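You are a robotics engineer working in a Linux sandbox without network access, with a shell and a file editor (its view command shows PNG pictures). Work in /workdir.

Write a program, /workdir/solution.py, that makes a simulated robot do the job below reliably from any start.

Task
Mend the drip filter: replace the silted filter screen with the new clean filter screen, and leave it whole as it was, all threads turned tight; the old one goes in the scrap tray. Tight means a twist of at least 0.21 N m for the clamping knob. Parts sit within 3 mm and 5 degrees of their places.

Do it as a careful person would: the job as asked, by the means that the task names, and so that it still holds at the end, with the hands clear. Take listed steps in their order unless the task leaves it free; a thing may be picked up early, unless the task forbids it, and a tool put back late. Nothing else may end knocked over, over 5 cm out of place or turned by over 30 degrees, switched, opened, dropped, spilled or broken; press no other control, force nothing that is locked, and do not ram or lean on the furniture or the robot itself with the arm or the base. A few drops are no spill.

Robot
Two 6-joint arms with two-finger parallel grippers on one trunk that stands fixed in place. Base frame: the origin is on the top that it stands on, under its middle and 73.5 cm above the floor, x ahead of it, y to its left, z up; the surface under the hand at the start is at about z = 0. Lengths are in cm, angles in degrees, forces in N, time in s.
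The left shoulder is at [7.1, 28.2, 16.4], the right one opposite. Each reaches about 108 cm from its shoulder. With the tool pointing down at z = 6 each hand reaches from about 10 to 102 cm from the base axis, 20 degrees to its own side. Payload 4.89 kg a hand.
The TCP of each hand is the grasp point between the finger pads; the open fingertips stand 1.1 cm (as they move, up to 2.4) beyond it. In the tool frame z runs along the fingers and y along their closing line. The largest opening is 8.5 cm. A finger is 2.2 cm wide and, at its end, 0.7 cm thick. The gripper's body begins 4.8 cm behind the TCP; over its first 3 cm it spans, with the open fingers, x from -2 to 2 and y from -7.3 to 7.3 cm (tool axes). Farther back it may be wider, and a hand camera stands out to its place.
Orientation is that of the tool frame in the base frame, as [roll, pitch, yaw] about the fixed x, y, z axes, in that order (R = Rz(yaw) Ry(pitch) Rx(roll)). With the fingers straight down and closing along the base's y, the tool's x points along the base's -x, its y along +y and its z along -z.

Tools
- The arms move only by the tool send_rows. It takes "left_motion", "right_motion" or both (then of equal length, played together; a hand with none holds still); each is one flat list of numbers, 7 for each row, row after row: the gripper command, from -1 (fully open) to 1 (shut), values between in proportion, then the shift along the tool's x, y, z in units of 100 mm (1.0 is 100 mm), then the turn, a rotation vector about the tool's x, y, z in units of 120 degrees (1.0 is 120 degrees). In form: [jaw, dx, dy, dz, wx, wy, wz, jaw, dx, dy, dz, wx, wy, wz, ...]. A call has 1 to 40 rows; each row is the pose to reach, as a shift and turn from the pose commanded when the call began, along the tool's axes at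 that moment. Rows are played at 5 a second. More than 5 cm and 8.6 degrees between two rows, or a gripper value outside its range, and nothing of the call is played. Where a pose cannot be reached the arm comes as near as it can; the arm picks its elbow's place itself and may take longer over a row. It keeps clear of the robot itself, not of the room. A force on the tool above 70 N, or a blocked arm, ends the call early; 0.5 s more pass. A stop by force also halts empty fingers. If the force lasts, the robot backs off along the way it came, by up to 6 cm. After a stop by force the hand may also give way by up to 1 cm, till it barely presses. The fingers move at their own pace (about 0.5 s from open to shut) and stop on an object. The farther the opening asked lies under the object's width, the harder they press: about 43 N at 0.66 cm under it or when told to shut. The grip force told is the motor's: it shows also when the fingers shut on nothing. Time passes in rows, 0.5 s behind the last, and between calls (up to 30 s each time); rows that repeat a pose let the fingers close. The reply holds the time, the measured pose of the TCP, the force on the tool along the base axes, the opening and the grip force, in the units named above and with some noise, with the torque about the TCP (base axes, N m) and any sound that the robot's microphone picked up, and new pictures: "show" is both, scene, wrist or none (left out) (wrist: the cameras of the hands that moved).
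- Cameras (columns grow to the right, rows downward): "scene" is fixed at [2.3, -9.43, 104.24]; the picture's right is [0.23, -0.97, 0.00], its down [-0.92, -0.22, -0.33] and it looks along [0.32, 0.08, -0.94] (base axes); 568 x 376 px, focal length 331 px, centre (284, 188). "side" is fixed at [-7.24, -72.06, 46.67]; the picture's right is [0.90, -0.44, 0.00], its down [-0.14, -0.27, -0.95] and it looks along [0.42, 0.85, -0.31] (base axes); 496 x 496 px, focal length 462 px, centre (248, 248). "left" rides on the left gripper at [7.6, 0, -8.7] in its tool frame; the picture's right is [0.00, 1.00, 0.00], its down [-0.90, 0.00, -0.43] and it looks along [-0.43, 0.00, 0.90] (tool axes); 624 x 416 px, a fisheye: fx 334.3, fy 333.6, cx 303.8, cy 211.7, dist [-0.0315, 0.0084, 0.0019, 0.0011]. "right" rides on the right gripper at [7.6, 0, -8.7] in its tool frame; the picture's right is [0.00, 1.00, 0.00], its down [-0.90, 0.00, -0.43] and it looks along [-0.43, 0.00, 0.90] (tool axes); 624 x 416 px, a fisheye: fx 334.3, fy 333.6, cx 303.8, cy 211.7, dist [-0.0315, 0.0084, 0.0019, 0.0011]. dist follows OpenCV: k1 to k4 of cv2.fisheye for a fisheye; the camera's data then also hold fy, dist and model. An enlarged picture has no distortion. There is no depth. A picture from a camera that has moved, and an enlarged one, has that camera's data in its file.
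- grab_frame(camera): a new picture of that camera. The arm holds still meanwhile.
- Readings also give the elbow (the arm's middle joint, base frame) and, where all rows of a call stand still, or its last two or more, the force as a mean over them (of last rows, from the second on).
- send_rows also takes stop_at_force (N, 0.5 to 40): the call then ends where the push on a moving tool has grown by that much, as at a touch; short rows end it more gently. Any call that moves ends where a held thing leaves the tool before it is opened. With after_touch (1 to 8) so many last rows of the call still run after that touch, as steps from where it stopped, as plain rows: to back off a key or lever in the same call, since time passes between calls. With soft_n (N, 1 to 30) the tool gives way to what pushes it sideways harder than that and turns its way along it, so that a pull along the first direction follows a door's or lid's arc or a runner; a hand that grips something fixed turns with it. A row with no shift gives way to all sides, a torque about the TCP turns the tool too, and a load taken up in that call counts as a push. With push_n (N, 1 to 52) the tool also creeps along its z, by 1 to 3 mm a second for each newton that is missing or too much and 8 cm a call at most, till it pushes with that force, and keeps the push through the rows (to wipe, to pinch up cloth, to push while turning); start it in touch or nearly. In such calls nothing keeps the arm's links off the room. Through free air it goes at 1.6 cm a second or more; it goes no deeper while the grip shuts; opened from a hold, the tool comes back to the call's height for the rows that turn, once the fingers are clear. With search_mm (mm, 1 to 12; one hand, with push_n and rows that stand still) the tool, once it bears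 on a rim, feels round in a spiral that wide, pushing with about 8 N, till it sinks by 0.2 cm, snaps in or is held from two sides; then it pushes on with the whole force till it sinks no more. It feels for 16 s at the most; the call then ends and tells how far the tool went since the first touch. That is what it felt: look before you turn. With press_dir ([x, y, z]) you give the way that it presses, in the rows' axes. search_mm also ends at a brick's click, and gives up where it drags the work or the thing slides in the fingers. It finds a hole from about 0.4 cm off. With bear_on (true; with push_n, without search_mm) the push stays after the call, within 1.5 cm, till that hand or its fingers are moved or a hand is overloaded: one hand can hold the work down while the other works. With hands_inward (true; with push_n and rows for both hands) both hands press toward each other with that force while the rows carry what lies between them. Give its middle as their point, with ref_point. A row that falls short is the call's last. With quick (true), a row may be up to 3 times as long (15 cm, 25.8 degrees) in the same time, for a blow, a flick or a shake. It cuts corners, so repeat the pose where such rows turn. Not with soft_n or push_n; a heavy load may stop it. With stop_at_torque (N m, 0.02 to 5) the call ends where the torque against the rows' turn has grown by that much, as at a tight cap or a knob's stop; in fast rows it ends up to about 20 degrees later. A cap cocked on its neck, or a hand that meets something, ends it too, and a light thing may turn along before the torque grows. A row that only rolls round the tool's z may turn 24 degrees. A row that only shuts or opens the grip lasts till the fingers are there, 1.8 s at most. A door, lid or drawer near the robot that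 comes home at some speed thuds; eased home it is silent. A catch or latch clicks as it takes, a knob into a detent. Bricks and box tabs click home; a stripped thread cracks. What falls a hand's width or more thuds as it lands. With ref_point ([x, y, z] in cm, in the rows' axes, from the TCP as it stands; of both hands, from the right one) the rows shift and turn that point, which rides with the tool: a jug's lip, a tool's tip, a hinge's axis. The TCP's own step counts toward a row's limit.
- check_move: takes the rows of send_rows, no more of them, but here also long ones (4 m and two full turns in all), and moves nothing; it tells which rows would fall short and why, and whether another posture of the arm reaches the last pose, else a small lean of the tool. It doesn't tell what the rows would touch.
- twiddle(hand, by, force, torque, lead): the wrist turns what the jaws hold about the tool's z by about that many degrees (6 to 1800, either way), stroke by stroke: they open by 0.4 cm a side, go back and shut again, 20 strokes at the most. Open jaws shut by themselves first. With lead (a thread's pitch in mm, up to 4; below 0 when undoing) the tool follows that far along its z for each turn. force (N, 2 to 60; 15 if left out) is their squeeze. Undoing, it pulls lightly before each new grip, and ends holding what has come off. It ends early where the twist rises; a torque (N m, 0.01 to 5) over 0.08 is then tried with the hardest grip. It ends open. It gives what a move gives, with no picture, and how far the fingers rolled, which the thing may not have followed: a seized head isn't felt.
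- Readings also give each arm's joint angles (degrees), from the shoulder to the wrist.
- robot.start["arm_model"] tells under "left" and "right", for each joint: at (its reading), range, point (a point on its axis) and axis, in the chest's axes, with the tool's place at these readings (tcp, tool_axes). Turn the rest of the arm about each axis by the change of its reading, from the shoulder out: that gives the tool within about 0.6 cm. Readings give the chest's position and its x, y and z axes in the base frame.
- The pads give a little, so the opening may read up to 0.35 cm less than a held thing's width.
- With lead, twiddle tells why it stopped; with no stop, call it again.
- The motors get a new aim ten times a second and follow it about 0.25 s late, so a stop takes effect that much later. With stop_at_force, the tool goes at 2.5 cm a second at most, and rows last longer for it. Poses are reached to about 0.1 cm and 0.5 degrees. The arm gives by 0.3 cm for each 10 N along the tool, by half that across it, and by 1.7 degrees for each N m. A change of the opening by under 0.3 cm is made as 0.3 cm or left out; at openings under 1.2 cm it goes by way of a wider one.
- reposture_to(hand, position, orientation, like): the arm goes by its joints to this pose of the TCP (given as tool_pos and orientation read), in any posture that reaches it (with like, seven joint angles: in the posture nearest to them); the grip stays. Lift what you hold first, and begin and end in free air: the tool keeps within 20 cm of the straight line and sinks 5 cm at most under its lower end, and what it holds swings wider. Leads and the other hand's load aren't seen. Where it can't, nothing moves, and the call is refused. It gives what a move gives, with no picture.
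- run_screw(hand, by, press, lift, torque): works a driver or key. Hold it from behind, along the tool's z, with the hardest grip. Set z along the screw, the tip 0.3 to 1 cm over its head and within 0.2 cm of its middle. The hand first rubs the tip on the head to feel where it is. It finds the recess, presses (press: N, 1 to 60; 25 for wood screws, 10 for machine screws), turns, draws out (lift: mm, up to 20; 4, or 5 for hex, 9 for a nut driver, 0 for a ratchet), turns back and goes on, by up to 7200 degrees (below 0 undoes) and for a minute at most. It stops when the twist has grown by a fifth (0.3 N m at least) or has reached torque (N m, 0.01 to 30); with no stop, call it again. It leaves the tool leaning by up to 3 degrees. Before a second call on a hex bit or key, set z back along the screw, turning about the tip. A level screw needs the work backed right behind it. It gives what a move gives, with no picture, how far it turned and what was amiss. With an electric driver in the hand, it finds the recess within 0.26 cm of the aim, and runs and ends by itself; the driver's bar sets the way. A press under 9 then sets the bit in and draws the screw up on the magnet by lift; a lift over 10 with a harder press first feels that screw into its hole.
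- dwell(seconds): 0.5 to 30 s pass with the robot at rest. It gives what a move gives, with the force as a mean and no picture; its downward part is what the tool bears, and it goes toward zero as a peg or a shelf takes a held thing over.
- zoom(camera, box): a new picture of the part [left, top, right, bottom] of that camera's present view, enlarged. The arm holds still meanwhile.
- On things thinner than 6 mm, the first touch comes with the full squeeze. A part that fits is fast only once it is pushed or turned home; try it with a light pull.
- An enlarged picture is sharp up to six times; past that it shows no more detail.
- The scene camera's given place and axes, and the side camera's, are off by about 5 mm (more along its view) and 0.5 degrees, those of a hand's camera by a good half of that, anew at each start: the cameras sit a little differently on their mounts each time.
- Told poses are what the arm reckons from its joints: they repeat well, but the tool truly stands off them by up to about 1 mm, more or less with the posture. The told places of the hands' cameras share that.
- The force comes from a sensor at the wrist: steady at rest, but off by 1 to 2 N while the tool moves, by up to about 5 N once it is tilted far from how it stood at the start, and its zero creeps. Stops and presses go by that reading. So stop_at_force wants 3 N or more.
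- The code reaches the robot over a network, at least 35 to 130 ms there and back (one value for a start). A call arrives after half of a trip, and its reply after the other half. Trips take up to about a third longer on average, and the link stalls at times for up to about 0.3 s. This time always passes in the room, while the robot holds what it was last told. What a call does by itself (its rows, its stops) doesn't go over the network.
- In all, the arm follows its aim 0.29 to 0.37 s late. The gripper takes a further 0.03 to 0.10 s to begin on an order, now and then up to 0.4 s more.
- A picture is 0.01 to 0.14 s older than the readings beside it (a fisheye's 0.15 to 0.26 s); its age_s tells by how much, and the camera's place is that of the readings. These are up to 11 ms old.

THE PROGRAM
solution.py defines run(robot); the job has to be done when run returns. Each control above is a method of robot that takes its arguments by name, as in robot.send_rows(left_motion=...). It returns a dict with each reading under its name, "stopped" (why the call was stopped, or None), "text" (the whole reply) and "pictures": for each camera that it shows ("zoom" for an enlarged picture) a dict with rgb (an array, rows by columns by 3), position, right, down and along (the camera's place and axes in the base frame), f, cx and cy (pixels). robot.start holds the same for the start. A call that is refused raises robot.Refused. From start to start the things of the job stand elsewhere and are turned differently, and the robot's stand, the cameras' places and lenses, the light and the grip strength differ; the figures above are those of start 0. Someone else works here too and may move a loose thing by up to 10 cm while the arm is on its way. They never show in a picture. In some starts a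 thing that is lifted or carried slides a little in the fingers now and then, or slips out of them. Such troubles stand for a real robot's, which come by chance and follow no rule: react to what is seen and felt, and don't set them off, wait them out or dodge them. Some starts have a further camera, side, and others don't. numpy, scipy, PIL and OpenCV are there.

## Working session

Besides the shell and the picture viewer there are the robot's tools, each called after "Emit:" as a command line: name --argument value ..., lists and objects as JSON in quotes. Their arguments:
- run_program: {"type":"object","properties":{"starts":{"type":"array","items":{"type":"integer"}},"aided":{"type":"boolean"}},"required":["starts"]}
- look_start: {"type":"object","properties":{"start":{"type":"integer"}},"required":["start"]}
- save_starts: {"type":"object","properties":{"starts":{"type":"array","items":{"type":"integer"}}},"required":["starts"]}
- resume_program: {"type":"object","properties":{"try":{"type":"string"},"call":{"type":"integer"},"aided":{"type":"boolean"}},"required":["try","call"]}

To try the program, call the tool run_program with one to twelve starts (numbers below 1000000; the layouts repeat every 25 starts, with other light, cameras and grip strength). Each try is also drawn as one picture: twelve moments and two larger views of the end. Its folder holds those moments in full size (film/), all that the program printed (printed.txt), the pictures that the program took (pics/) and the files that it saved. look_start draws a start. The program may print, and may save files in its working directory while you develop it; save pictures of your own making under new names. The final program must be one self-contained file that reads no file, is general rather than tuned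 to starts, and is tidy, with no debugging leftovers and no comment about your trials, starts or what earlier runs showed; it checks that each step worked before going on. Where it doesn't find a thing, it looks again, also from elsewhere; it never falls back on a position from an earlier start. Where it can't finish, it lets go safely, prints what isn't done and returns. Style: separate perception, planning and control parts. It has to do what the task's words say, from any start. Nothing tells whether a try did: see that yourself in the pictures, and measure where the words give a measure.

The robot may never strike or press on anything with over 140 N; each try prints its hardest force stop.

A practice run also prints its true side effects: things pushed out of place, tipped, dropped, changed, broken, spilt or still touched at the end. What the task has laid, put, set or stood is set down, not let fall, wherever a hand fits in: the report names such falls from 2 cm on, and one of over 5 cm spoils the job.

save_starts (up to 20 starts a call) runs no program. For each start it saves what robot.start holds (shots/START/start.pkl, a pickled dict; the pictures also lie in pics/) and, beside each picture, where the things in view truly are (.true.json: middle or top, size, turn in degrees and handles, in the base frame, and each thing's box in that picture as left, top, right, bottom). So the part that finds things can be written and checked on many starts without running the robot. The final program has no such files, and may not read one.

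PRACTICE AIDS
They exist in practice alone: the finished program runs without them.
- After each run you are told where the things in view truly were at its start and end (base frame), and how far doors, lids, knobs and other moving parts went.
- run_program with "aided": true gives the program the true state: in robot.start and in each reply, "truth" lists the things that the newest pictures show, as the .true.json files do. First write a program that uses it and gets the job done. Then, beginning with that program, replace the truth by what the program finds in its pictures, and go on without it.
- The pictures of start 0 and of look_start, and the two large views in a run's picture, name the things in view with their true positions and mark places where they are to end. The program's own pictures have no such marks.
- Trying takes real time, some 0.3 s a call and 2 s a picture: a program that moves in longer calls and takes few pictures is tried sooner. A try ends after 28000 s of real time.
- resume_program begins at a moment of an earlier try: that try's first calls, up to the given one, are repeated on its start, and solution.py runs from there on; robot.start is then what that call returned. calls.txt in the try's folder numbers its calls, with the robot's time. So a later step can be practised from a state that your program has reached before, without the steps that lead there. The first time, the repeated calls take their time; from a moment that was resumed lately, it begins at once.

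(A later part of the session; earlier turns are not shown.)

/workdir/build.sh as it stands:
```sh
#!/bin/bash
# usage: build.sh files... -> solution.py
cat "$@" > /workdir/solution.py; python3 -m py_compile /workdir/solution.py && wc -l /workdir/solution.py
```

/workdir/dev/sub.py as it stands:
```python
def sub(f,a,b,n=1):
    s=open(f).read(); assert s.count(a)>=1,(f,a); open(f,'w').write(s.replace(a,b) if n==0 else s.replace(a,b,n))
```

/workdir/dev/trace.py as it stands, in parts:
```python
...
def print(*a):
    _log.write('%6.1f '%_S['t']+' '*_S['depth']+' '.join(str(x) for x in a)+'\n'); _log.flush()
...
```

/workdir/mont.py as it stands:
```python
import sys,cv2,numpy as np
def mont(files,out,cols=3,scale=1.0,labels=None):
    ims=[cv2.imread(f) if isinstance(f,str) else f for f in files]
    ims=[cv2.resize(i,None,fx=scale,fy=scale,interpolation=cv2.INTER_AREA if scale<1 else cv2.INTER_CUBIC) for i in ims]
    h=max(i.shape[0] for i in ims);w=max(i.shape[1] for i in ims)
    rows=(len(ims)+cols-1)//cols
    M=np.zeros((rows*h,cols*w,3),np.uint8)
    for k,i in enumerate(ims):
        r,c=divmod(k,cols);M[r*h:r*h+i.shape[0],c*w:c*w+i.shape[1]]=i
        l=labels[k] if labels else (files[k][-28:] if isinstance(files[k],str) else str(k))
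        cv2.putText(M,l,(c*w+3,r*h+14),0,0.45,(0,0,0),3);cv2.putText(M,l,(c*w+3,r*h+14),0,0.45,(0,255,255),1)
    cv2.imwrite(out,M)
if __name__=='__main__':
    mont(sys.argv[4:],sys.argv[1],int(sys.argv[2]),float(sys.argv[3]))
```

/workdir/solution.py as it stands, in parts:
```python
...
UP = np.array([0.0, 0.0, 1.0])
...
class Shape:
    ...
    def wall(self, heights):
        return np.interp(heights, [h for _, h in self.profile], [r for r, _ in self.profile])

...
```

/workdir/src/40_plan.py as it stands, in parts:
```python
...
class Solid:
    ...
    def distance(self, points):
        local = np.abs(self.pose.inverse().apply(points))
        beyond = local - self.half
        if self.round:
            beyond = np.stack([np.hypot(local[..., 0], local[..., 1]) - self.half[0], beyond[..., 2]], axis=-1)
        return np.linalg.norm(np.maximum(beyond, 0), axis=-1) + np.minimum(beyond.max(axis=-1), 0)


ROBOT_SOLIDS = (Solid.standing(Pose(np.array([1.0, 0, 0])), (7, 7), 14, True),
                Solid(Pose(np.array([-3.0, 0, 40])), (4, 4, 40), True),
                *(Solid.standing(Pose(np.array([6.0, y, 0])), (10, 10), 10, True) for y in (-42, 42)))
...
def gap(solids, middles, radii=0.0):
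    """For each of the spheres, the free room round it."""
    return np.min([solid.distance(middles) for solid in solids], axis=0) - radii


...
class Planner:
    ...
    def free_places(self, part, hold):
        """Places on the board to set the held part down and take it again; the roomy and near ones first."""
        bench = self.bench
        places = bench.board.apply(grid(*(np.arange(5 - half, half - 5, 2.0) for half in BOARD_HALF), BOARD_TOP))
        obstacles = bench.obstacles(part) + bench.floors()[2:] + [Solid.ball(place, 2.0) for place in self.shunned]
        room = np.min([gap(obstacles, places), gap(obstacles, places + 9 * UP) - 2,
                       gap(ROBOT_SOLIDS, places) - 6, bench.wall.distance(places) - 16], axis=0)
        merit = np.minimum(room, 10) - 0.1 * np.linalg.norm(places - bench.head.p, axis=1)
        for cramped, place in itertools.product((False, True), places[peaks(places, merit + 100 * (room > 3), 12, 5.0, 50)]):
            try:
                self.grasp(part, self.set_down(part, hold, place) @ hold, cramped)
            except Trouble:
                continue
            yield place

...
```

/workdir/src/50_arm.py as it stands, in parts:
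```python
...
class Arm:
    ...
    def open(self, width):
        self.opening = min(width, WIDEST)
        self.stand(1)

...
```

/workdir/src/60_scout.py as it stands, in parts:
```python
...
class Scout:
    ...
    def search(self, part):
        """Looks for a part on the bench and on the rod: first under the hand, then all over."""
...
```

Emit:
run_program --starts '[830,1,2,3,4,6,7,8,9,10]' --aided true

```text
start 830: the program ran to its end; ended at 700 s after 450 calls; force stops 0; side effects: none; picture: runs/049_start830/film.png
truly, at the start (base frame, cm): filter head middle [34.2, 12.0, 9.4], turned -64.0 degrees; clean filter screen middle [18.9, -15.8, 4.9], turned -33.0 degrees; filter housing middle [34.2, 12.0, 11.6], turned -64.0 degrees; clamping knob middle [34.2, 12.0, 17.5], turned -64.0 degrees; filter scrap top [42.2, -22.3, 1.3], turned -89.0 degrees; drip filter leaflet middle [64.9, -7.7, 13.3], turned -90.0 degrees; scrap tray middle [42.2, -22.3, 2.2], turned -89.0 degrees; filter parts board middle [34.6, 8.5, 0.5], turned -89.0 degrees
truly, at the end (base frame, cm): filter head middle [34.2, 12.1, 9.4], turned -64.0 degrees; clean filter screen middle [34.2, 12.2, 10.4], turned -33.0 degrees; filter housing middle [34.2, 12.1, 11.5], turned 39.0 degrees; clamping knob middle [34.2, 12.1, 17.5], turned -89.0 degrees; silted filter screen middle [42.0, -22.4, 5.3], turned -64.0 degrees; filter scrap top [42.2, -22.3, 1.3], turned -89.0 degrees; filter parts board middle [34.6, 8.5, 0.5], turned -89.0 degrees
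relocated housing r 21.4 [23.4 29.5  0.9]
700.1 The filter is mended.

start 1: the program ran to its end; ended at 694 s after 428 calls; force stops 0; side effects: none; picture: runs/049_start1/film.png
truly, at the start (base frame, cm): filter head middle [36.9, 17.5, 9.4], turned -116.0 degrees; clean filter screen middle [22.7, -3.9, 4.9], turned -148.0 degrees; filter housing middle [36.9, 17.5, 11.6], turned -116.0 degrees; clamping knob middle [36.9, 17.5, 17.5], turned -116.0 degrees; filter scrap top [43.0, -19.8, 1.3], turned -86.0 degrees; drip filter leaflet middle [64.3, -6.8, 13.3], turned -90.0 degrees; basil seed tin lid middle [66.0, 59.2, 1.8], turned 96.0 degrees; basil seed tin middle [66.0, 59.2, 1.0], turned 96.0 degrees; scrap tray middle [43.0, -19.8, 2.2], turned -86.0 degrees; filter parts board middle [33.9, 10.6, 0.5], turned -86.0 degrees
truly, at the end (base frame, cm): filter head middle [36.8, 17.5, 9.4], turned -116.0 degrees; clean filter screen middle [36.9, 17.5, 10.4], turned -146.0 degrees; filter housing middle [36.8, 17.4, 11.5], turned -23.0 degrees; clamping knob middle [36.8, 17.5, 17.5], turned -118.0 degrees; silted filter screen middle [43.0, -20.1, 5.3], turned -117.0 degrees; filter scrap top [43.0, -19.9, 1.3], turned -86.0 degrees; filter parts board middle [33.9, 10.6, 0.5], turned -86.0 degrees
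relocated housing r 21.2 [22.3 28.4  0.9]
693.5 The filter is mended.

start 2: the program ran to its end; ended at 818 s after 507 calls; force stops 0; side effects: none; picture: runs/049_start2/film.png
truly, at the start (base frame, cm): filter head middle [28.3, 11.9, 9.4], turned -57.0 degrees; clean filter screen middle [28.7, -15.2, 4.9], turned -167.0 degrees; filter housing middle [28.3, 11.9, 11.6], turned -57.0 degrees; clamping knob middle [28.3, 11.9, 17.5], turned -57.0 degrees; filter scrap top [40.1, -21.2, 1.3], turned -90.0 degrees; drip filter leaflet middle [63.0, -1.9, 13.3], turned -92.0 degrees; scrap tray middle [40.1, -21.2, 2.2], turned -90.0 degrees
truly, at the end (base frame, cm): filter head middle [28.3, 11.9, 9.4], turned -57.0 degrees; clean filter screen middle [28.3, 11.9, 10.4], turned -167.0 degrees; filter housing middle [28.3, 12.0, 11.5], turned -57.0 degrees; clamping knob middle [28.3, 11.9, 17.5], turned -77.0 degrees; silted filter screen middle [39.9, -21.3, 5.3], turned -57.0 degrees; filter scrap top [40.1, -21.2, 1.3], turned -90.0 degrees; filter parts board middle [32.8, 9.7, 0.5], turned -90.0 degrees
relocated clamping knob r 19.7 [21.3 29.5  0.9]
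relocated pressure cone r 20.8 [26.7 40.   0.9]
818.2 The filter is mended.

start 3: the program ran to its end; ended at 752 s after 496 calls; force stops 0; side effects: none; picture: runs/049_start3/film.png
truly, at the start (base frame, cm): filter head middle [26.5, 12.3, 9.4], turned -94.0 degrees; clean filter screen middle [20.8, -11.0, 4.9], turned -18.0 degrees; filter housing middle [26.5, 12.3, 11.6], turned -94.0 degrees; clamping knob middle [26.5, 12.3, 17.5], turned -94.0 degrees; filter scrap top [39.6, -21.2, 1.3], turned -91.0 degrees; drip filter leaflet middle [64.5, -9.1, 13.3], turned -89.0 degrees; scrap tray middle [39.6, -21.2, 2.2], turned -91.0 degrees; basil seed tin lid middle [66.0, 59.2, 1.8], turned 95.0 degrees; basil seed tin middle [66.0, 59.2, 1.0], turned 95.0 degrees; filter parts board middle [33.3, 9.9, 0.5], turned -91.0 degrees
truly, at the end (base frame, cm): filter head middle [26.5, 12.3, 9.4], turned -94.0 degrees; clean filter screen middle [26.5, 12.3, 10.4], turned -13.0 degrees; filter housing middle [26.5, 12.4, 11.5], turned -94.0 degrees; clamping knob middle [26.5, 12.3, 17.5], turned -16.0 degrees; silted filter screen middle [39.7, -21.3, 5.3], turned -90.0 degrees; filter scrap top [39.6, -21.2, 1.3], turned -91.0 degrees; filter parts board middle [33.3, 9.9, 0.5], turned -91.0 degrees
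relocated clamping knob r 18.9 [11.3 23.9  0. ]
relocated pressure cone r 20.0 [21.8 29.9  0.9]
752.4 The filter is mended.

start 4: the program ran to its end; ended at 690 s after 433 calls; force stops 0; side effects: none; picture: runs/049_start4/film.png
truly, at the start (base frame, cm): filter head middle [36.3, 17.2, 9.4], turned -104.0 degrees; clean filter screen middle [30.0, -2.9, 4.9], turned 134.0 degrees; filter housing middle [36.3, 17.2, 11.6], turned -104.0 degrees; clamping knob middle [36.3, 17.2, 17.5], turned -104.0 degrees; filter scrap top [18.9, -3.0, 1.3], turned 2.0 degrees; drip filter leaflet middle [63.1, -7.3, 13.3], turned -90.0 degrees; filter parts board middle [32.7, 13.8, 0.5], turned -89.0 degrees
truly, at the end (base frame, cm): filter head middle [36.3, 17.2, 9.4], turned -104.0 degrees; clean filter screen middle [36.2, 17.2, 10.4], turned 135.0 degrees; filter housing middle [36.3, 17.2, 11.5], turned -47.0 degrees; clamping knob middle [36.3, 17.2, 17.5], turned -128.0 degrees; silted filter screen middle [18.8, -3.1, 5.3], turned -104.0 degrees; filter scrap top [18.9, -3.0, 1.3], turned 2.0 degrees; filter parts board middle [32.7, 13.8, 0.5], turned -89.0 degrees
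relocated housing r 19.5 [25.4 40.2  0.9]
689.5 The filter is mended.

start 6: the program ran to its end; ended at 600 s after 358 calls; force stops 0; side effects: none; picture: runs/049_start6/film.png
truly, at the start (base frame, cm): filter head middle [25.3, 19.3, 9.4], turned -96.0 degrees; clean filter screen middle [20.2, -9.0, 4.9], turned -140.0 degrees; filter housing middle [25.3, 19.3, 11.6], turned -96.0 degrees; clamping knob middle [25.3, 19.3, 17.5], turned -96.0 degrees; filter scrap top [32.3, -5.1, 1.3], turned 74.0 degrees; scrap tray middle [32.3, -5.1, 2.2], turned 74.0 degrees; drip filter leaflet middle [63.7, -10.0, 13.3], turned -91.0 degrees; basil seed tin lid middle [66.0, 59.2, 1.8], turned 95.0 degrees; filter parts board middle [32.6, 17.9, 0.5], turned -91.0 degrees; basil seed tin middle [66.0, 59.2, 1.0], turned 95.0 degrees
truly, at the end (base frame, cm): filter head middle [25.4, 19.3, 9.4], turned -96.0 degrees; clean filter screen middle [25.4, 19.3, 10.4], turned -137.0 degrees; pressure cone middle [27.1, 38.6, 1.7], turned -88.0 degrees; filter housing middle [11.4, 20.9, 5.2], turned -129.0 degrees; clamping knob middle [40.3, 11.9, 1.7], turned 143.0 degrees; silted filter screen middle [32.4, -5.1, 5.3], turned -95.0 degrees; filter scrap top [32.4, -5.1, 1.3], turned 74.0 degrees; filter parts board middle [32.8, 17.9, 0.5], turned -92.0 degrees
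relocated pressure cone r 21.2 [26.9 38.6  0.9]
relocated housing r 18.7 [11. 24.  0.]
424.4 While trying to fit the pressure cone: there is no room for the hand.
464.0 While trying to fit the pressure cone: there is no room for the hand.
470.1 While trying to fit the pressure cone: there is no room for the hand.
494.6 While trying to fit the pressure cone: there is no room for the hand.
500.5 While trying to fit the pressure cone: there is no room for the hand.
524.8 While trying to fit the pressure cone: there is no room for the hand.
530.6 While trying to fit the pressure cone: there is no room for the hand.
554.4 While trying to fit the pressure cone: there is no room for the hand.
559.8 While trying to fit the pressure cone: there is no room for the hand.
588.0 While trying to fit the pressure cone: there is no room for the hand.
599.6 Not done: fit the pressure cone; fit the housing; screw the clamping knob tight; see that the silted screen is still in the tray

start 7: the program ran to its end; ended at 833 s after 514 calls; force stops 0; side effects: none; picture: runs/049_start7/film.png
truly, at the start (base frame, cm): filter head middle [31.8, 8.4, 9.4], turned -124.0 degrees; clean filter screen middle [18.9, -13.4, 4.9], turned -45.0 degrees; filter housing middle [31.8, 8.4, 11.6], turned -124.0 degrees; clamping knob middle [31.8, 8.4, 17.5], turned -124.0 degrees; filter scrap top [35.2, -15.1, 1.3], turned -99.0 degrees; drip filter leaflet middle [62.8, -6.5, 13.3], turned -90.0 degrees; scrap tray middle [35.2, -15.1, 2.2], turned -99.0 degrees; filter parts board middle [33.2, 4.7, 0.5], turned -89.0 degrees
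truly, at the end (base frame, cm): filter head middle [31.8, 8.4, 9.4], turned -124.0 degrees; clean filter screen middle [31.8, 8.4, 10.4], turned 94.0 degrees; filter housing middle [31.7, 8.4, 11.5], turned -124.0 degrees; clamping knob middle [31.8, 8.4, 17.5], turned -108.0 degrees; silted filter screen middle [35.1, -15.2, 5.3], turned -124.0 degrees; filter scrap top [35.2, -15.1, 1.3], turned -99.0 degrees
relocated clamping knob r 20.1 [25.  35.3  0.9]
relocated clean screen r 19.8 [11.7 23.   0. ]
507.7 While trying to fit the housing: the housing is no longer where it was.
833.3 The filter is mended.

start 8: the program ran to its end; ended at 791 s after 496 calls; force stops 0; side effects: none; picture: runs/049_start8/film.png
truly, at the start (base frame, cm): filter head middle [33.7, 13.0, 9.4], turned -106.0 degrees; clean filter screen middle [19.7, -8.0, 4.9], turned 177.0 degrees; filter housing middle [33.7, 13.0, 11.6], turned -106.0 degrees; clamping knob middle [33.7, 13.0, 17.5], turned -106.0 degrees; filter scrap top [39.4, -22.8, 1.3], turned -91.0 degrees; drip filter leaflet middle [64.1, -6.5, 13.3], turned -92.0 degrees; scrap tray middle [39.4, -22.8, 2.2], turned -91.0 degrees; basil seed tin lid middle [66.0, 59.2, 1.8], turned 95.0 degrees
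truly, at the end (base frame, cm): filter head middle [33.6, 13.0, 9.4], turned -107.0 degrees; clean filter screen middle [33.7, 13.0, 10.4], turned 179.0 degrees; filter housing middle [33.7, 13.0, 11.5], turned -107.0 degrees; clamping knob middle [33.6, 13.0, 17.5], turned -115.0 degrees; silted filter screen middle [39.3, -22.8, 5.3], turned -106.0 degrees; filter scrap top [39.4, -22.8, 1.3], turned -91.0 degrees; filter parts board middle [33.0, 8.4, 0.5], turned -91.0 degrees
relocated clamping knob r 22.8 [27.  33.   0.9]
relocated pressure cone r 21.5 [27.5 42.8  0.9]
791.0 The filter is mended.

start 9: the program ran to its end; ended at 1464 s after 809 calls; force stops 0; side effects: none; picture: runs/049_start9/film.png
truly, at the start (base frame, cm): filter head middle [35.6, 2.1, 9.4], turned -140.0 degrees; clean filter screen middle [21.1, -16.3, 4.9], turned 127.0 degrees; filter housing middle [35.6, 2.1, 11.6], turned -140.0 degrees; clamping knob middle [35.6, 2.1, 17.5], turned -140.0 degrees; filter scrap top [36.4, -18.1, 1.3], turned -159.0 degrees; drip filter leaflet middle [64.3, -11.8, 13.3], turned -90.0 degrees; scrap tray middle [36.4, -18.1, 2.2], turned -159.0 degrees; filter parts board middle [34.4, 5.5, 0.5], turned -88.0 degrees
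truly, at the end (base frame, cm): filter head middle [35.7, 2.1, 9.4], turned -140.0 degrees; clean filter screen middle [35.7, 2.1, 10.4], turned 129.0 degrees; filter housing middle [35.7, 2.2, 11.6], turned -139.0 degrees; clamping knob middle [20.6, 45.5, 1.7], turned 177.0 degrees; silted filter screen middle [36.2, -18.2, 5.3], turned -138.0 degrees; filter scrap top [36.4, -18.1, 1.3], turned -159.0 degrees
relocated clamping knob r 22.5 [28.5 40.7  0.9]
relocated pressure cone r 20.2 [12.7 22.9  0. ]
575.2 While trying to screw the clamping knob tight: the clamping knob is no longer where it was.
628.7 While trying to screw the clamping knob tight: the hand cannot get to [20.5 45.4 22.4] that way.
686.2 While trying to screw the clamping knob tight: the hand cannot get to [20.6 45.4 22.4] that way.
732.8 While trying to screw the clamping knob tight: the hand cannot get to [20.6 45.4 22.4] that way.
905.6 While trying to screw the clamping knob tight: the hand cannot get to [24.4 45.1 22.4] that way.
1091.6 While trying to screw the clamping knob tight: the clamping knob was not found.
1152.3 While trying to screw the clamping knob tight: the hand cannot get to [23.6 45.  22.4] that way.
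1344.7 While trying to screw the clamping knob tight: the clamping knob was not found.
1403.0 While trying to screw the clamping knob tight: the hand cannot get to [23.7 44.9 22.4] that way.
1459.8 While trying to screw the clamping knob tight: the hand cannot get to [24.2 44.8 22.4] that way.
1464.2 Not done: screw the clamping knob tight; see that the silted screen is still in the tray

start 10: the program ran to its end; ended at 847 s after 502 calls; force stops 0; side effects: none; picture: runs/049_start10/film.png
truly, at the start (base frame, cm): filter head middle [34.8, 6.7, 9.4], turned -63.0 degrees; clean filter screen middle [18.9, -9.1, 4.9], turned -1.0 degrees; filter housing middle [34.8, 6.7, 11.6], turned -63.0 degrees; clamping knob middle [34.8, 6.7, 17.5], turned -63.0 degrees; filter scrap top [36.8, -25.7, 1.3], turned -91.0 degrees; drip filter leaflet middle [60.0, -16.6, 13.3], turned -92.0 degrees
truly, at the end (base frame, cm): filter head middle [34.8, 6.7, 9.4], turned -62.0 degrees; clean filter screen middle [34.8, 6.7, 10.4], turned 135.0 degrees; filter housing middle [34.8, 6.7, 11.5], turned -66.0 degrees; clamping knob middle [34.8, 6.7, 17.5], turned -143.0 degrees; silted filter screen middle [36.7, -25.9, 5.3], turned -62.0 degrees; filter scrap top [36.8, -25.8, 1.3], turned -91.0 degrees
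relocated clamping knob r 20.5 [26.3 44.7  0.9]
relocated clean screen r 23.3 [20.7 24.   0.9]
846.5 The filter is mended.
```

```bash
cd /workdir; grep -h "feel gap" runs/049_*/log.txt | awk '{print $NF}' | sort -n | uniq -c | awk '{printf "%s:%s ",$2,$1}'; echo; python3 - <<'EOF'
import glob,re,numpy as np
for f in sorted(glob.glob('runs/04[69]_*/log.txt')):
    out=[]
    for l in open(f):
        m=re.search(r'is_bare_board \[\s*([-\d.]+)\s+([-\d.]+)\s+[-\d.]+\s*\] (\w+)',l)
        if m:
            x,y=float(m[1]),float(m[2]); out.append('(%4.0f,%4.0f) r%3.0f%s'%(x,y,np.hypot(x-6,y-42),'' if m[3]=='True' else 'X'))
    print(f[5:17],*out[:6])
EOF
```

```text
-0.06:5 -0.05:11 -0.04:9 -0.03:9 -0.02:13 -0.01:16 -0.00:13 0.00:9 0.01:22 0.02:15 0.03:14 0.04:11 0.05:11 0.06:4 0.07:1 0.08:1 0.09:1 
046_start713 (  30,  22) r 31 (  41,  -8) r 62 (  40,  28) r 37
046_start717 (  40,  19) r 41 (  36,   7) r 46 (  42,  34) r 37
046_start824 (  41,  27) r 38 (  29,  29) r 26 (  25, -19) r 64
046_start825 (  44,  36) r 38 (  32,  36) r 27 (  25,   5) r 41
046_start827 (  40,  21) r 40 (  34,  31) r 30 (  43,  -5) r 59
046_start829 (  36,  40) r 30 (  23,  22) r 26 (  43,  -6) r 61
046_start830 (  46,  25) r 43 (  24,  -4) r 49 (  34,  34) r 29
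046_start831 (  40,  14) r 44 (  42,  25) r 40 (  35,  40) r 29
046_start833 (  45,  32) r 41 (  33,  36) r 28 (  42,  -6) r 60
046_start835 (  42,  26) r 39 (  30,  28) r 28 (  42,  38) r 36
049_start1/l (  36,  39) r 30 (  23,  23) r 26 (  43,  -2) r 57 (  23,  23) r 26
049_start10/ (  42,  25) r 40 (  30,  30) r 27 (  42,  39) r 36 (  23,  -6) r 51 (  23,  -6) r 51
049_start2/l (  40,  22) r 40 (  34,  32) r 30 (  22,  -4) r 49 (  42,  20) r 42 (  40,  22) r 40
049_start3/l (  44,  11) r 49 (  41,  -1) r 56 (  44,  23) r 42 (  44,  15) r 46 (  44,  11) r 49
049_start4/l (  36,  40) r 30 (  23,  21) r 26 (  43,  -6) r 61 (  41,  -4) r 58
049_start6/l (  40,  12) r 45 (  42,  24) r 41 (  37,  38) r 31
049_start7/l (  37,  30) r 33 (  23,  22) r 27 (  44,   0) r 56 (  37,  30) r 33 (  37,  30) r 33
049_start8/l (  31,  35) r 26 (  45,  33) r 40 (  45,  -3) r 60 (  26,  -9) r 55 (  31,  35) r 26
049_start830 (  46,  25) r 43 (  24,  -4) r 49 (  34,  34) r 29 (  24,  -4) r 49
049_start9/l (  24,  14) r 34 (  34,  22) r 34 (  46,  33) r 41 (  24,  12) r 35
```

View /workdir/runs/049_start2/film.png

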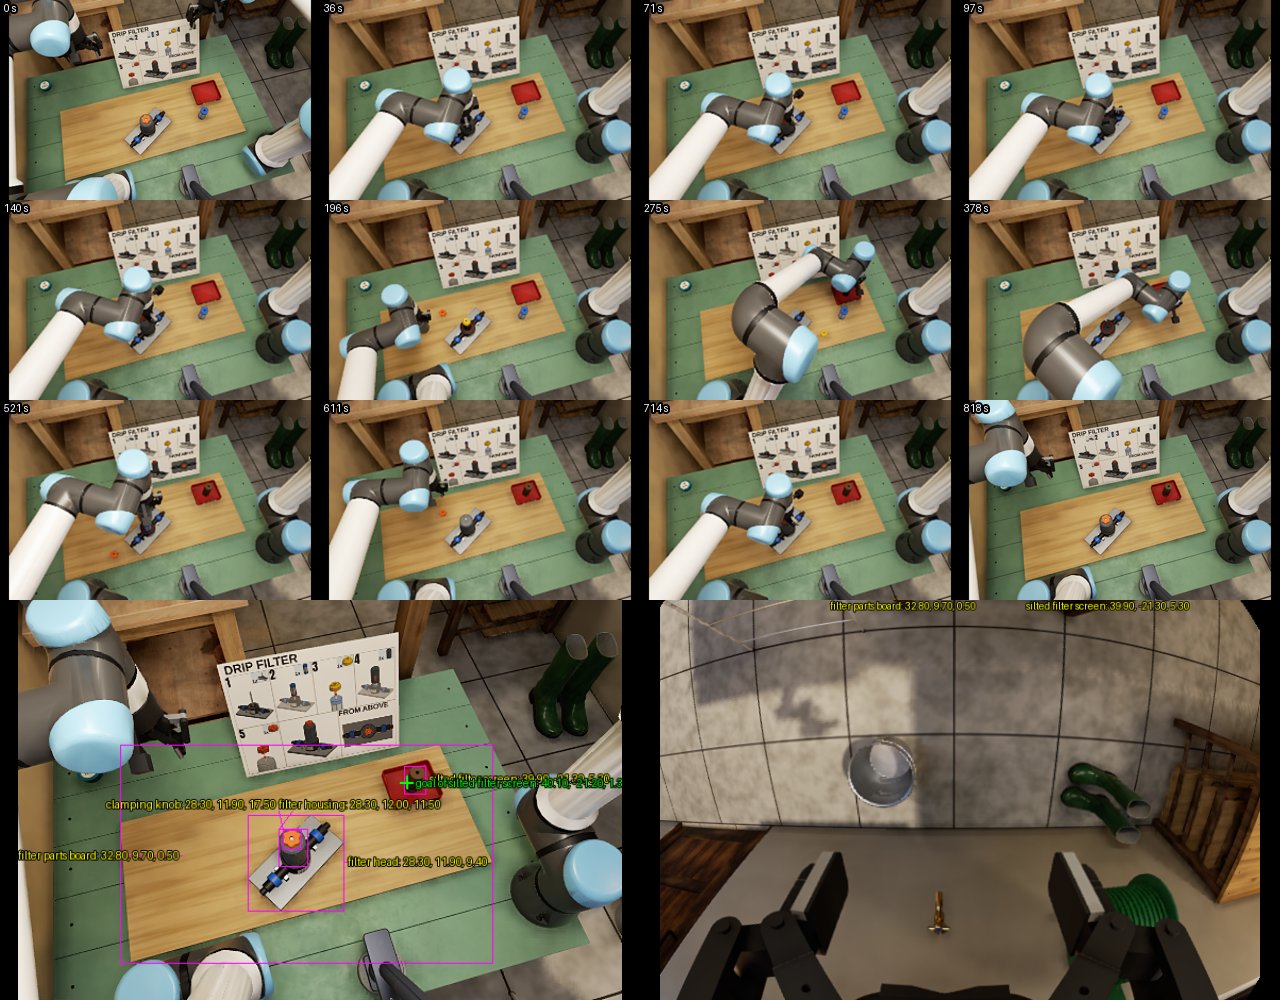

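```bash
cd /workdir; python3 - <<'EOF'
exec(open('dev/sub.py').read())
f='src/40_plan.py'
sub(f,'''        room = np.min([gap(obstacles, places), gap(obstacles, places + 9 * UP) - 2,
                       gap(ROBOT_SOLIDS, places) - 6, bench.wall.distance(places) - 16], axis=0)
''','''        from_foot = np.linalg.norm((places - self.linkage.points[0])[:, :2], axis=1)
        room = np.min([gap(obstacles, places), gap(obstacles, places + 9 * UP) - 2, gap(ROBOT_SOLIDS, places) - 6,
                       from_foot - 21, bench.wall.distance(places) - 16], axis=0)
''')
EOF
./build.sh src/*.py; awk 'length>125' solution.py; grep -n "truth\|open(" solution.py | grep -v "arm.open\|def open\|self.open" ; cp solution.py dev/solution_050.py
```

```text
1854 /workdir/solution.py
```

Emit:
run_program --starts '[900,901,902,903,904,905,906,907,908,909,910,911]'

```text
start 900: the program ran to its end; ended at 620 s after 358 calls; force stops 0; side effects: none; picture: runs/050_start900/film.png
truly, at the start (base frame, cm): filter head middle [39.1, 14.5, 9.4], turned -86.0 degrees; clean filter screen middle [19.8, -7.5, 4.9], turned 162.0 degrees; filter housing middle [39.1, 14.5, 11.6], turned -86.0 degrees; clamping knob middle [39.1, 14.5, 17.5], turned -86.0 degrees; filter scrap top [33.1, -8.4, 1.3], turned 10.0 degrees; basil seed tin lid middle [66.0, 59.2, 1.8], turned 96.0 degrees; drip filter leaflet middle [64.4, -6.6, 13.3], turned -90.0 degrees; basil seed tin middle [66.0, 59.2, 1.0], turned 96.0 degrees; scrap tray middle [33.1, -8.4, 2.2], turned 10.0 degrees
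truly, at the end (base frame, cm): filter head middle [39.0, 14.5, 9.4], turned -86.0 degrees; clean filter screen middle [39.1, 14.6, 10.4], turned 162.0 degrees; filter housing middle [39.1, 14.6, 11.5], turned -87.0 degrees; clamping knob middle [39.0, 14.5, 17.5], turned -105.0 degrees; silted filter screen middle [33.1, -8.4, 5.3], turned -87.0 degrees; filter scrap top [33.1, -8.4, 1.3], turned 10.0 degrees; filter parts board middle [35.1, 11.8, 0.5], turned -88.0 degrees
Done: clear the other arm away.
Done: find the things.
Done: calibrate the camera.
Done: take off the clamping knob.
Done: take off the housing.
Done: take off the pressure cone.
Done: put the silted screen in the scrap tray.
Done: fit the clean screen.
Done: fit the pressure cone.
Done: fit the housing.
Done: screw the clamping knob tight.
Done: see that the silted screen is still in the tray.
The filter is mended.

start 901: the program ran to its end; ended at 641 s after 372 calls; force stops 0; side effects: none; picture: runs/050_start901/film.png
truly, at the start (base frame, cm): filter head middle [36.9, 17.5, 9.4], turned -116.0 degrees; clean filter screen middle [22.7, -3.9, 4.9], turned -148.0 degrees; filter housing middle [36.9, 17.5, 11.6], turned -116.0 degrees; clamping knob middle [36.9, 17.5, 17.5], turned -116.0 degrees; filter scrap top [43.0, -19.9, 1.3], turned -86.0 degrees; drip filter leaflet middle [64.3, -6.8, 13.3], turned -90.0 degrees; scrap tray middle [43.0, -19.9, 2.2], turned -86.0 degrees
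truly, at the end (base frame, cm): filter head middle [36.9, 17.5, 9.4], turned -116.0 degrees; clean filter screen middle [36.9, 17.5, 10.4], turned -147.0 degrees; filter housing middle [36.9, 17.5, 11.5], turned -116.0 degrees; clamping knob middle [36.9, 17.5, 17.5], turned -133.0 degrees; silted filter screen middle [42.9, -20.0, 5.3], turned -117.0 degrees; filter scrap top [43.0, -19.9, 1.3], turned -86.0 degrees; filter parts board middle [33.9, 10.6, 0.5], turned -86.0 degrees
Done: clear the other arm away.
Done: find the things.
Done: calibrate the camera.
Done: take off the clamping knob.
Done: take off the housing.
Done: take off the pressure cone.
Done: put the silted screen in the scrap tray.
Done: fit the clean screen.
Done: fit the pressure cone.
Done: fit the housing.
Done: screw the clamping knob tight.
Done: see that the silted screen is still in the tray.
The filter is mended.

start 902: the program ran to its end; ended at 665 s after 404 calls; force stops 0; side effects: none; picture: runs/050_start902/film.png
truly, at the start (base frame, cm): filter head middle [28.3, 11.9, 9.4], turned -57.0 degrees; clean filter screen middle [28.7, -15.2, 4.9], turned -167.0 degrees; filter housing middle [28.3, 11.9, 11.6], turned -57.0 degrees; clamping knob middle [28.3, 11.9, 17.5], turned -57.0 degrees; filter scrap top [40.1, -21.2, 1.3], turned -90.0 degrees; drip filter leaflet middle [63.0, -1.9, 13.3], turned -92.0 degrees; scrap tray middle [40.1, -21.2, 2.2], turned -90.0 degrees; basil seed tin lid middle [66.0, 59.2, 1.8], turned 95.0 degrees
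truly, at the end (base frame, cm): filter head middle [28.3, 11.9, 9.4], turned -57.0 degrees; clean filter screen middle [28.3, 11.9, 10.4], turned -168.0 degrees; filter housing middle [28.3, 11.9, 11.5], turned -57.0 degrees; clamping knob middle [28.3, 11.9, 17.5], turned -79.0 degrees; silted filter screen middle [40.0, -21.3, 5.3], turned -50.0 degrees; filter scrap top [40.1, -21.2, 1.3], turned -90.0 degrees; filter parts board middle [32.8, 9.7, 0.5], turned -90.0 degrees
Done: clear the other arm away.
Done: find the things.
Done: calibrate the camera.
Done: take off the clamping knob.
Done: take off the housing.
Done: take off the pressure cone.
Done: put the silted screen in the scrap tray.
Done: fit the clean screen.
While trying to fit the pressure cone: the part slipped out of the fingers.
Done: fit the pressure cone.
While trying to fit the housing: the housing is no longer where it was.
Done: fit the housing.
Done: screw the clamping knob tight.
Done: see that the silted screen is still in the tray.
The filter is mended.

start 903: the program ran to its end; ended at 585 s after 371 calls; force stops 0; side effects: none; picture: runs/050_start903/film.png
truly, at the start (base frame, cm): filter head middle [26.5, 12.3, 9.4], turned -94.0 degrees; clean filter screen middle [20.8, -11.0, 4.9], turned -18.0 degrees; filter housing middle [26.5, 12.3, 11.6], turned -94.0 degrees; clamping knob middle [26.5, 12.3, 17.5], turned -94.0 degrees; filter scrap top [39.6, -21.2, 1.3], turned -91.0 degrees; drip filter leaflet middle [64.5, -9.1, 13.3], turned -89.0 degrees; scrap tray middle [39.6, -21.2, 2.2], turned -91.0 degrees; filter parts board middle [33.3, 9.9, 0.5], turned -91.0 degrees; basil seed tin lid middle [66.0, 59.2, 1.8], turned 95.0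 degrees
truly, at the end (base frame, cm): filter head middle [26.5, 12.3, 9.4], turned -94.0 degrees; clean filter screen middle [26.5, 12.3, 10.4], turned -18.0 degrees; filter housing middle [26.5, 12.3, 11.5], turned -94.0 degrees; clamping knob middle [26.5, 12.3, 17.5], turned -115.0 degrees; silted filter screen middle [39.4, -21.0, 5.3], turned -93.0 degrees; filter scrap top [39.6, -21.2, 1.3], turned -91.0 degrees; filter parts board middle [33.3, 9.9, 0.5], turned -91.0 degrees
Done: clear the other arm away.
Done: find the things.
Done: calibrate the camera.
Done: take off the clamping knob.
Done: take off the housing.
Done: take off the pressure cone.
Done: put the silted screen in the scrap tray.
Done: fit the clean screen.
Done: fit the pressure cone.
Done: fit the housing.
Done: screw the clamping knob tight.
Done: see that the silted screen is still in the tray.
The filter is mended.

start 904: the program ran to its end; ended at 589 s after 359 calls; force stops 0; side effects: none; picture: runs/050_start904/film.png
truly, at the start (base frame, cm): filter head middle [36.3, 17.2, 9.4], turned -104.0 degrees; clean filter screen middle [30.0, -2.9, 4.9], turned 134.0 degrees; filter housing middle [36.3, 17.2, 11.6], turned -104.0 degrees; clamping knob middle [36.3, 17.2, 17.5], turned -104.0 degrees; filter scrap top [18.9, -3.0, 1.3], turned 2.0 degrees; drip filter leaflet middle [63.1, -7.3, 13.3], turned -90.0 degrees
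truly, at the end (base frame, cm): filter head middle [36.3, 17.2, 9.4], turned -104.0 degrees; clean filter screen middle [36.3, 17.2, 10.4], turned 134.0 degrees; filter housing middle [36.3, 17.3, 11.5], turned -104.0 degrees; clamping knob middle [36.3, 17.2, 17.5], turned -133.0 degrees; silted filter screen middle [18.8, -3.2, 5.3], turned -104.0 degrees; filter scrap top [18.9, -3.0, 1.3], turned 2.0 degrees; filter parts board middle [32.7, 13.8, 0.5], turned -89.0 degrees
Done: clear the other arm away.
Done: find the things.
Done: calibrate the camera.
Done: take off the clamping knob.
Done: take off the housing.
Done: take off the pressure cone.
Done: put the silted screen in the scrap tray.
Done: fit the clean screen.
Done: fit the pressure cone.
Done: fit the housing.
Done: screw the clamping knob tight.
Done: see that the silted screen is still in the tray.
The filter is mended.

start 905: the program ran to its end; ended at 590 s after 360 calls; force stops 0; side effects: none; picture: runs/050_start905/film.png
truly, at the start (base frame, cm): filter head middle [34.2, 12.0, 9.4], turned -64.0 degrees; clean filter screen middle [18.9, -15.8, 4.9], turned -33.0 degrees; filter housing middle [34.2, 12.0, 11.6], turned -64.0 degrees; clamping knob middle [34.2, 12.0, 17.5], turned -64.0 degrees; filter scrap top [42.2, -22.3, 1.3], turned -89.0 degrees; drip filter leaflet middle [64.9, -7.7, 13.3], turned -90.0 degrees; scrap tray middle [42.2, -22.3, 2.2], turned -89.0 degrees
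truly, at the end (base frame, cm): filter head middle [34.1, 12.0, 9.4], turned -64.0 degrees; clean filter screen middle [34.2, 12.0, 10.4], turned -33.0 degrees; filter housing middle [34.2, 12.1, 11.5], turned -64.0 degrees; clamping knob middle [34.1, 12.0, 17.5], turned -88.0 degrees; silted filter screen middle [42.0, -22.5, 5.3], turned -64.0 degrees; filter scrap top [42.2, -22.3, 1.3], turned -89.0 degrees; filter parts board middle [34.6, 8.5, 0.5], turned -89.0 degrees
Done: clear the other arm away.
Done: find the things.
Done: calibrate the camera.
Done: take off the clamping knob.
Done: take off the housing.
Done: take off the pressure cone.
Done: put the silted screen in the scrap tray.
Done: fit the clean screen.
Done: fit the pressure cone.
Done: fit the housing.
Done: screw the clamping knob tight.
Done: see that the silted screen is still in the tray.
The filter is mended.

start 906: the program ran to its end; ended at 588 s after 363 calls; force stops 0; side effects: none; picture: runs/050_start906/film.png
truly, at the start (base frame, cm): filter head middle [25.3, 19.3, 9.4], turned -96.0 degrees; clean filter screen middle [20.2, -9.0, 4.9], turned -140.0 degrees; filter housing middle [25.3, 19.3, 11.6], turned -96.0 degrees; clamping knob middle [25.3, 19.3, 17.5], turned -96.0 degrees; filter scrap top [32.3, -5.1, 1.3], turned 74.0 degrees; basil seed tin lid middle [66.0, 59.2, 1.8], turned 95.0 degrees; scrap tray middle [32.3, -5.1, 2.2], turned 74.0 degrees; basil seed tin middle [66.0, 59.2, 1.0], turned 95.0 degrees; drip filter leaflet middle [63.7, -10.0, 13.3], turned -91.0 degrees
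truly, at the end (base frame, cm): filter head middle [25.2, 19.3, 9.4], turned -96.0 degrees; clean filter screen middle [25.3, 19.3, 10.4], turned -138.0 degrees; filter housing middle [25.3, 19.4, 11.5], turned -96.0 degrees; clamping knob middle [25.2, 19.3, 17.5], turned -124.0 degrees; silted filter screen middle [32.3, -5.1, 5.3], turned -90.0 degrees; filter scrap top [32.4, -5.1, 1.3], turned 74.0 degrees; filter parts board middle [32.6, 17.9, 0.5], turned -91.0 degrees
Done: clear the other arm away.
Done: find the things.
Done: calibrate the camera.
Done: take off the clamping knob.
Done: take off the housing.
Done: take off the pressure cone.
Done: put the silted screen in the scrap tray.
Done: fit the clean screen.
Done: fit the pressure cone.
Done: fit the housing.
Done: screw the clamping knob tight.
Done: see that the silted screen is still in the tray.
The filter is mended.

start 907: the program ran to its end; ended at 685 s after 415 calls; force stops 0; side effects: none; picture: runs/050_start907/film.png
truly, at the start (base frame, cm): filter head middle [31.8, 8.4, 9.4], turned -124.0 degrees; clean filter screen middle [18.9, -13.4, 4.9], turned -45.0 degrees; filter housing middle [31.8, 8.4, 11.6], turned -124.0 degrees; clamping knob middle [31.8, 8.4, 17.5], turned -124.0 degrees; filter scrap top [35.2, -15.1, 1.3], turned -99.0 degrees; drip filter leaflet middle [62.8, -6.5, 13.3], turned -90.0 degrees; scrap tray middle [35.2, -15.1, 2.2], turned -99.0 degrees
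truly, at the end (base frame, cm): filter head middle [31.8, 8.4, 9.4], turned -124.0 degrees; clean filter screen middle [31.8, 8.3, 10.4], turned -45.0 degrees; filter housing middle [31.8, 8.3, 11.5], turned -135.0 degrees; clamping knob middle [31.8, 8.4, 17.5], turned -139.0 degrees; silted filter screen middle [35.2, -15.2, 5.3], turned -124.0 degrees; filter scrap top [35.2, -15.1, 1.3], turned -99.0 degrees
Done: clear the other arm away.
Done: find the things.
Done: calibrate the camera.
Done: take off the clamping knob.
While trying to take off the housing: the part slipped out of the fingers.
Done: take off the housing.
Done: take off the pressure cone.
Done: put the silted screen in the scrap tray.
Done: fit the clean screen.
Done: fit the pressure cone.
Done: fit the housing.
Done: screw the clamping knob tight.
Done: see that the silted screen is still in the tray.
The filter is mended.

start 908: the program ran to its end; ended at 680 s after 410 calls; force stops 0; side effects: none; picture: runs/050_start908/film.png
truly, at the start (base frame, cm): filter head middle [33.7, 13.0, 9.4], turned -106.0 degrees; clean filter screen middle [19.7, -8.0, 4.9], turned 177.0 degrees; filter housing middle [33.7, 13.0, 11.6], turned -106.0 degrees; clamping knob middle [33.7, 13.0, 17.5], turned -106.0 degrees; filter scrap top [39.4, -22.8, 1.3], turned -91.0 degrees; drip filter leaflet middle [64.1, -6.5, 13.3], turned -92.0 degrees; scrap tray middle [39.4, -22.8, 2.2], turned -91.0 degrees
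truly, at the end (base frame, cm): filter head middle [33.6, 13.0, 9.4], turned -107.0 degrees; clean filter screen middle [33.6, 12.9, 10.4], turned 179.0 degrees; filter housing middle [33.7, 12.9, 11.5], turned -107.0 degrees; clamping knob middle [33.6, 13.0, 17.5], turned -134.0 degrees; silted filter screen middle [39.2, -22.8, 5.3], turned -106.0 degrees; filter scrap top [39.4, -22.8, 1.3], turned -91.0 degrees; filter parts board middle [33.0, 8.4, 0.5], turned -91.0 degrees
Done: clear the other arm away.
Done: find the things.
Done: calibrate the camera.
Done: take off the clamping knob.
Done: take off the housing.
Done: take off the pressure cone.
Done: put the silted screen in the scrap tray.
Done: fit the clean screen.
Done: fit the pressure cone.
Done: fit the housing.
While trying to screw the clamping knob tight: the clamping knob is no longer where it was.
Done: screw the clamping knob tight.
Done: see that the silted screen is still in the tray.
The filter is mended.

start 909: the program ran to its end; ended at 604 s after 376 calls; force stops 0; side effects: none; picture: runs/050_start909/film.png
truly, at the start (base frame, cm): filter head middle [35.6, 2.1, 9.4], turned -140.0 degrees; clean filter screen middle [21.1, -16.3, 4.9], turned 127.0 degrees; filter housing middle [35.6, 2.1, 11.6], turned -140.0 degrees; clamping knob middle [35.6, 2.1, 17.5], turned -140.0 degrees; filter scrap top [36.4, -18.1, 1.3], turned -159.0 degrees; drip filter leaflet middle [64.3, -11.8, 13.3], turned -90.0 degrees; scrap tray middle [36.4, -18.1, 2.2], turned -159.0 degrees; filter parts board middle [34.4, 5.5, 0.5], turned -88.0 degrees
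truly, at the end (base frame, cm): filter head middle [35.6, 2.1, 9.4], turned -140.0 degrees; clean filter screen middle [35.6, 2.1, 10.4], turned 128.0 degrees; filter housing middle [35.6, 2.1, 11.5], turned -139.0 degrees; clamping knob middle [35.6, 2.1, 17.5], turned -144.0 degrees; silted filter screen middle [36.4, -18.2, 5.3], turned -134.0 degrees; filter scrap top [36.4, -18.1, 1.3], turned -159.0 degrees
Done: clear the other arm away.
Done: find the things.
Done: calibrate the camera.
Done: take off the clamping knob.
Done: take off the housing.
Done: take off the pressure cone.
Done: put the silted screen in the scrap tray.
Done: fit the clean screen.
Done: fit the pressure cone.
Done: fit the housing.
Done: screw the clamping knob tight.
Done: see that the silted screen is still in the tray.
The filter is mended.

start 910: the program ran to its end; ended at 604 s after 375 calls; force stops 0; side effects: none; picture: runs/050_start910/film.png
truly, at the start (base frame, cm): filter head middle [34.8, 6.7, 9.4], turned -63.0 degrees; clean filter screen middle [18.9, -9.1, 4.9], turned -1.0 degrees; filter housing middle [34.8, 6.7, 11.6], turned -63.0 degrees; clamping knob middle [34.8, 6.7, 17.5], turned -63.0 degrees; filter scrap top [36.8, -25.8, 1.3], turned -91.0 degrees; drip filter leaflet middle [60.0, -16.7, 13.3], turned -92.0 degrees; scrap tray middle [36.8, -25.8, 2.2], turned -91.0 degrees
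truly, at the end (base frame, cm): filter head middle [34.8, 6.7, 9.4], turned -62.0 degrees; clean filter screen middle [34.8, 6.7, 10.4], turned 0.0 degrees; filter housing middle [34.7, 6.7, 11.5], turned -63.0 degrees; clamping knob middle [34.8, 6.7, 17.5], turned -139.0 degrees; silted filter screen middle [36.8, -25.8, 5.3], turned -62.0 degrees; filter scrap top [36.8, -25.8, 1.3], turned -91.0 degrees
Done: clear the other arm away.
Done: find the things.
Done: calibrate the camera.
Done: take off the clamping knob.
Done: take off the housing.
Done: take off the pressure cone.
Done: put the silted screen in the scrap tray.
Done: fit the clean screen.
Done: fit the pressure cone.
Done: fit the housing.
Done: screw the clamping knob tight.
Done: see that the silted screen is still in the tray.
The filter is mended.

start 911: the program ran to its end; ended at 588 s after 368 calls; force stops 0; side effects: none; picture: runs/050_start911/film.png
truly, at the start (base frame, cm): filter head middle [32.8, 14.3, 9.4], turned -102.0 degrees; clean filter screen middle [24.4, -22.4, 4.9], turned -159.0 degrees; filter housing middle [32.8, 14.3, 11.6], turned -102.0 degrees; clamping knob middle [32.8, 14.3, 17.5], turned -102.0 degrees; filter scrap top [29.4, -7.5, 1.3], turned 180.0 degrees; drip filter leaflet middle [64.3, -6.8, 13.3], turned -90.0 degrees; scrap tray middle [29.4, -7.5, 2.2], turned 180.0 degrees; filter parts board middle [36.3, 5.8, 0.5], turned -90.0 degrees; basil seed tin lid middle [66.0, 59.2, 1.8], turned 96.0 degrees; basil seed tin middle [66.0, 59.2, 1.0], turned 96.0 degrees
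truly, at the end (base frame, cm): filter head middle [32.7, 14.3, 9.4], turned -102.0 degrees; clean filter screen middle [32.8, 14.3, 10.4], turned -160.0 degrees; filter housing middle [32.7, 14.4, 11.5], turned -102.0 degrees; clamping knob middle [32.7, 14.3, 17.5], turned -128.0 degrees; silted filter screen middle [29.3, -7.7, 5.3], turned -101.0 degrees; filter scrap top [29.4, -7.5, 1.3], turned 180.0 degrees
Done: clear the other arm away.
Done: find the things.
Done: calibrate the camera.
Done: take off the clamping knob.
Done: take off the housing.
Done: take off the pressure cone.
Done: put the silted screen in the scrap tray.
Done: fit the clean screen.
Done: fit the pressure cone.
Done: fit the housing.
Done: screw the clamping knob tight.
Done: see that the silted screen is still in the tray.
The filter is mended.
```

```bash
cd /workdir; python3 mont.py v/end50.png 4 0.6 runs/050_start*/film/11_*.png; cat dev/inner43.py; cat dev/x9.py
```

```text
import glob,cv2,numpy as np,sys
sys.path.insert(0,'/workdir')
from mont import mont
out=[];lab=[]
for d in sorted(glob.glob('runs/043_start*')):
    best=None
    for f in sorted(glob.glob(d+'/pics/*_zoom.png')):
        im=cv2.imread(f); h=cv2.cvtColor(im,cv2.COLOR_BGR2HSV)
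        y=((h[...,0]>19)&(h[...,0]<34)&(h[...,1]>150)&(h[...,2]>90)).mean()
        b=((h[...,0]>98)&(h[...,0]<122)&(h[...,1]>120)&(h[...,2]>50)).mean()
        if 0.08<y<0.17 and b>0.02: best=f
    print(d,best)
    if best: out.append(cv2.resize(cv2.imread(best),(300,300))); lab.append(d[-8:]+' '+best[-12:-9])
mont(out,'v/inner043.png',6,1.0,lab)

# ---- dev: twist against angle after the program's own tightening
_tighten0=Fitter.tighten
def _probe(self):
    import builtins
    robot=self.arm.robot._r
    def ramp(jaw,deg,n=4,**k):
        return robot.send_rows(left_motion=[x for i in range(1,n+1) for x in (jaw,0,0,0,0,0,deg/120*i/n)],**k)
    def yaw(r): return ([t['yaw'] for t in r.get('truth',[]) if t['name']=='clamping knob']+[np.nan])[0]
    ramp(-0.2,0); m0=np.mean([ramp(-0.2,0,1)['left_moment'][2] for _ in range(3)])
    y0=yaw(ramp(-0.2,0,show='wrist'))
    r=ramp(1,0); F=r['left_finger_force']
    ramp(1,-48,8)
    A=[];M=[]
    for k in range(17):
        v=[]
        for i in range(4):
            r=ramp(1,0.75,1,**({'show':'wrist'} if i==3 else {})); v.append(r['left_moment'][2]-m0)
        A.append((y0-yaw(r)+180)%360-180); M.append(np.mean(v))
    A=np.array(A);M=np.array(M)
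    use=(M>0.09)&(A<=1)
    p=np.polyfit(A[use],M[use],1) if use.sum()>2 else [np.nan,np.nan]
    builtins.print('grip %.0f N; twist at end %.2f; 0.21 reached %.0f deg before; '%(F,p[1],(p[1]-0.21)/p[0])+' '.join('%.0f:%.2f'%x for x in list(zip(A,M))[::2]))
    r=ramp(-0.2,0); self.arm._read(r); self.arm.aim=self.arm.pose
def _tighten(self):
    rise=self.pilot.rise
    def hooked():
        self.pilot.rise=rise
        _probe(self); rise()
    self.pilot.rise=hooked
    _tighten0(self)
Fitter.tighten=_tighten
```

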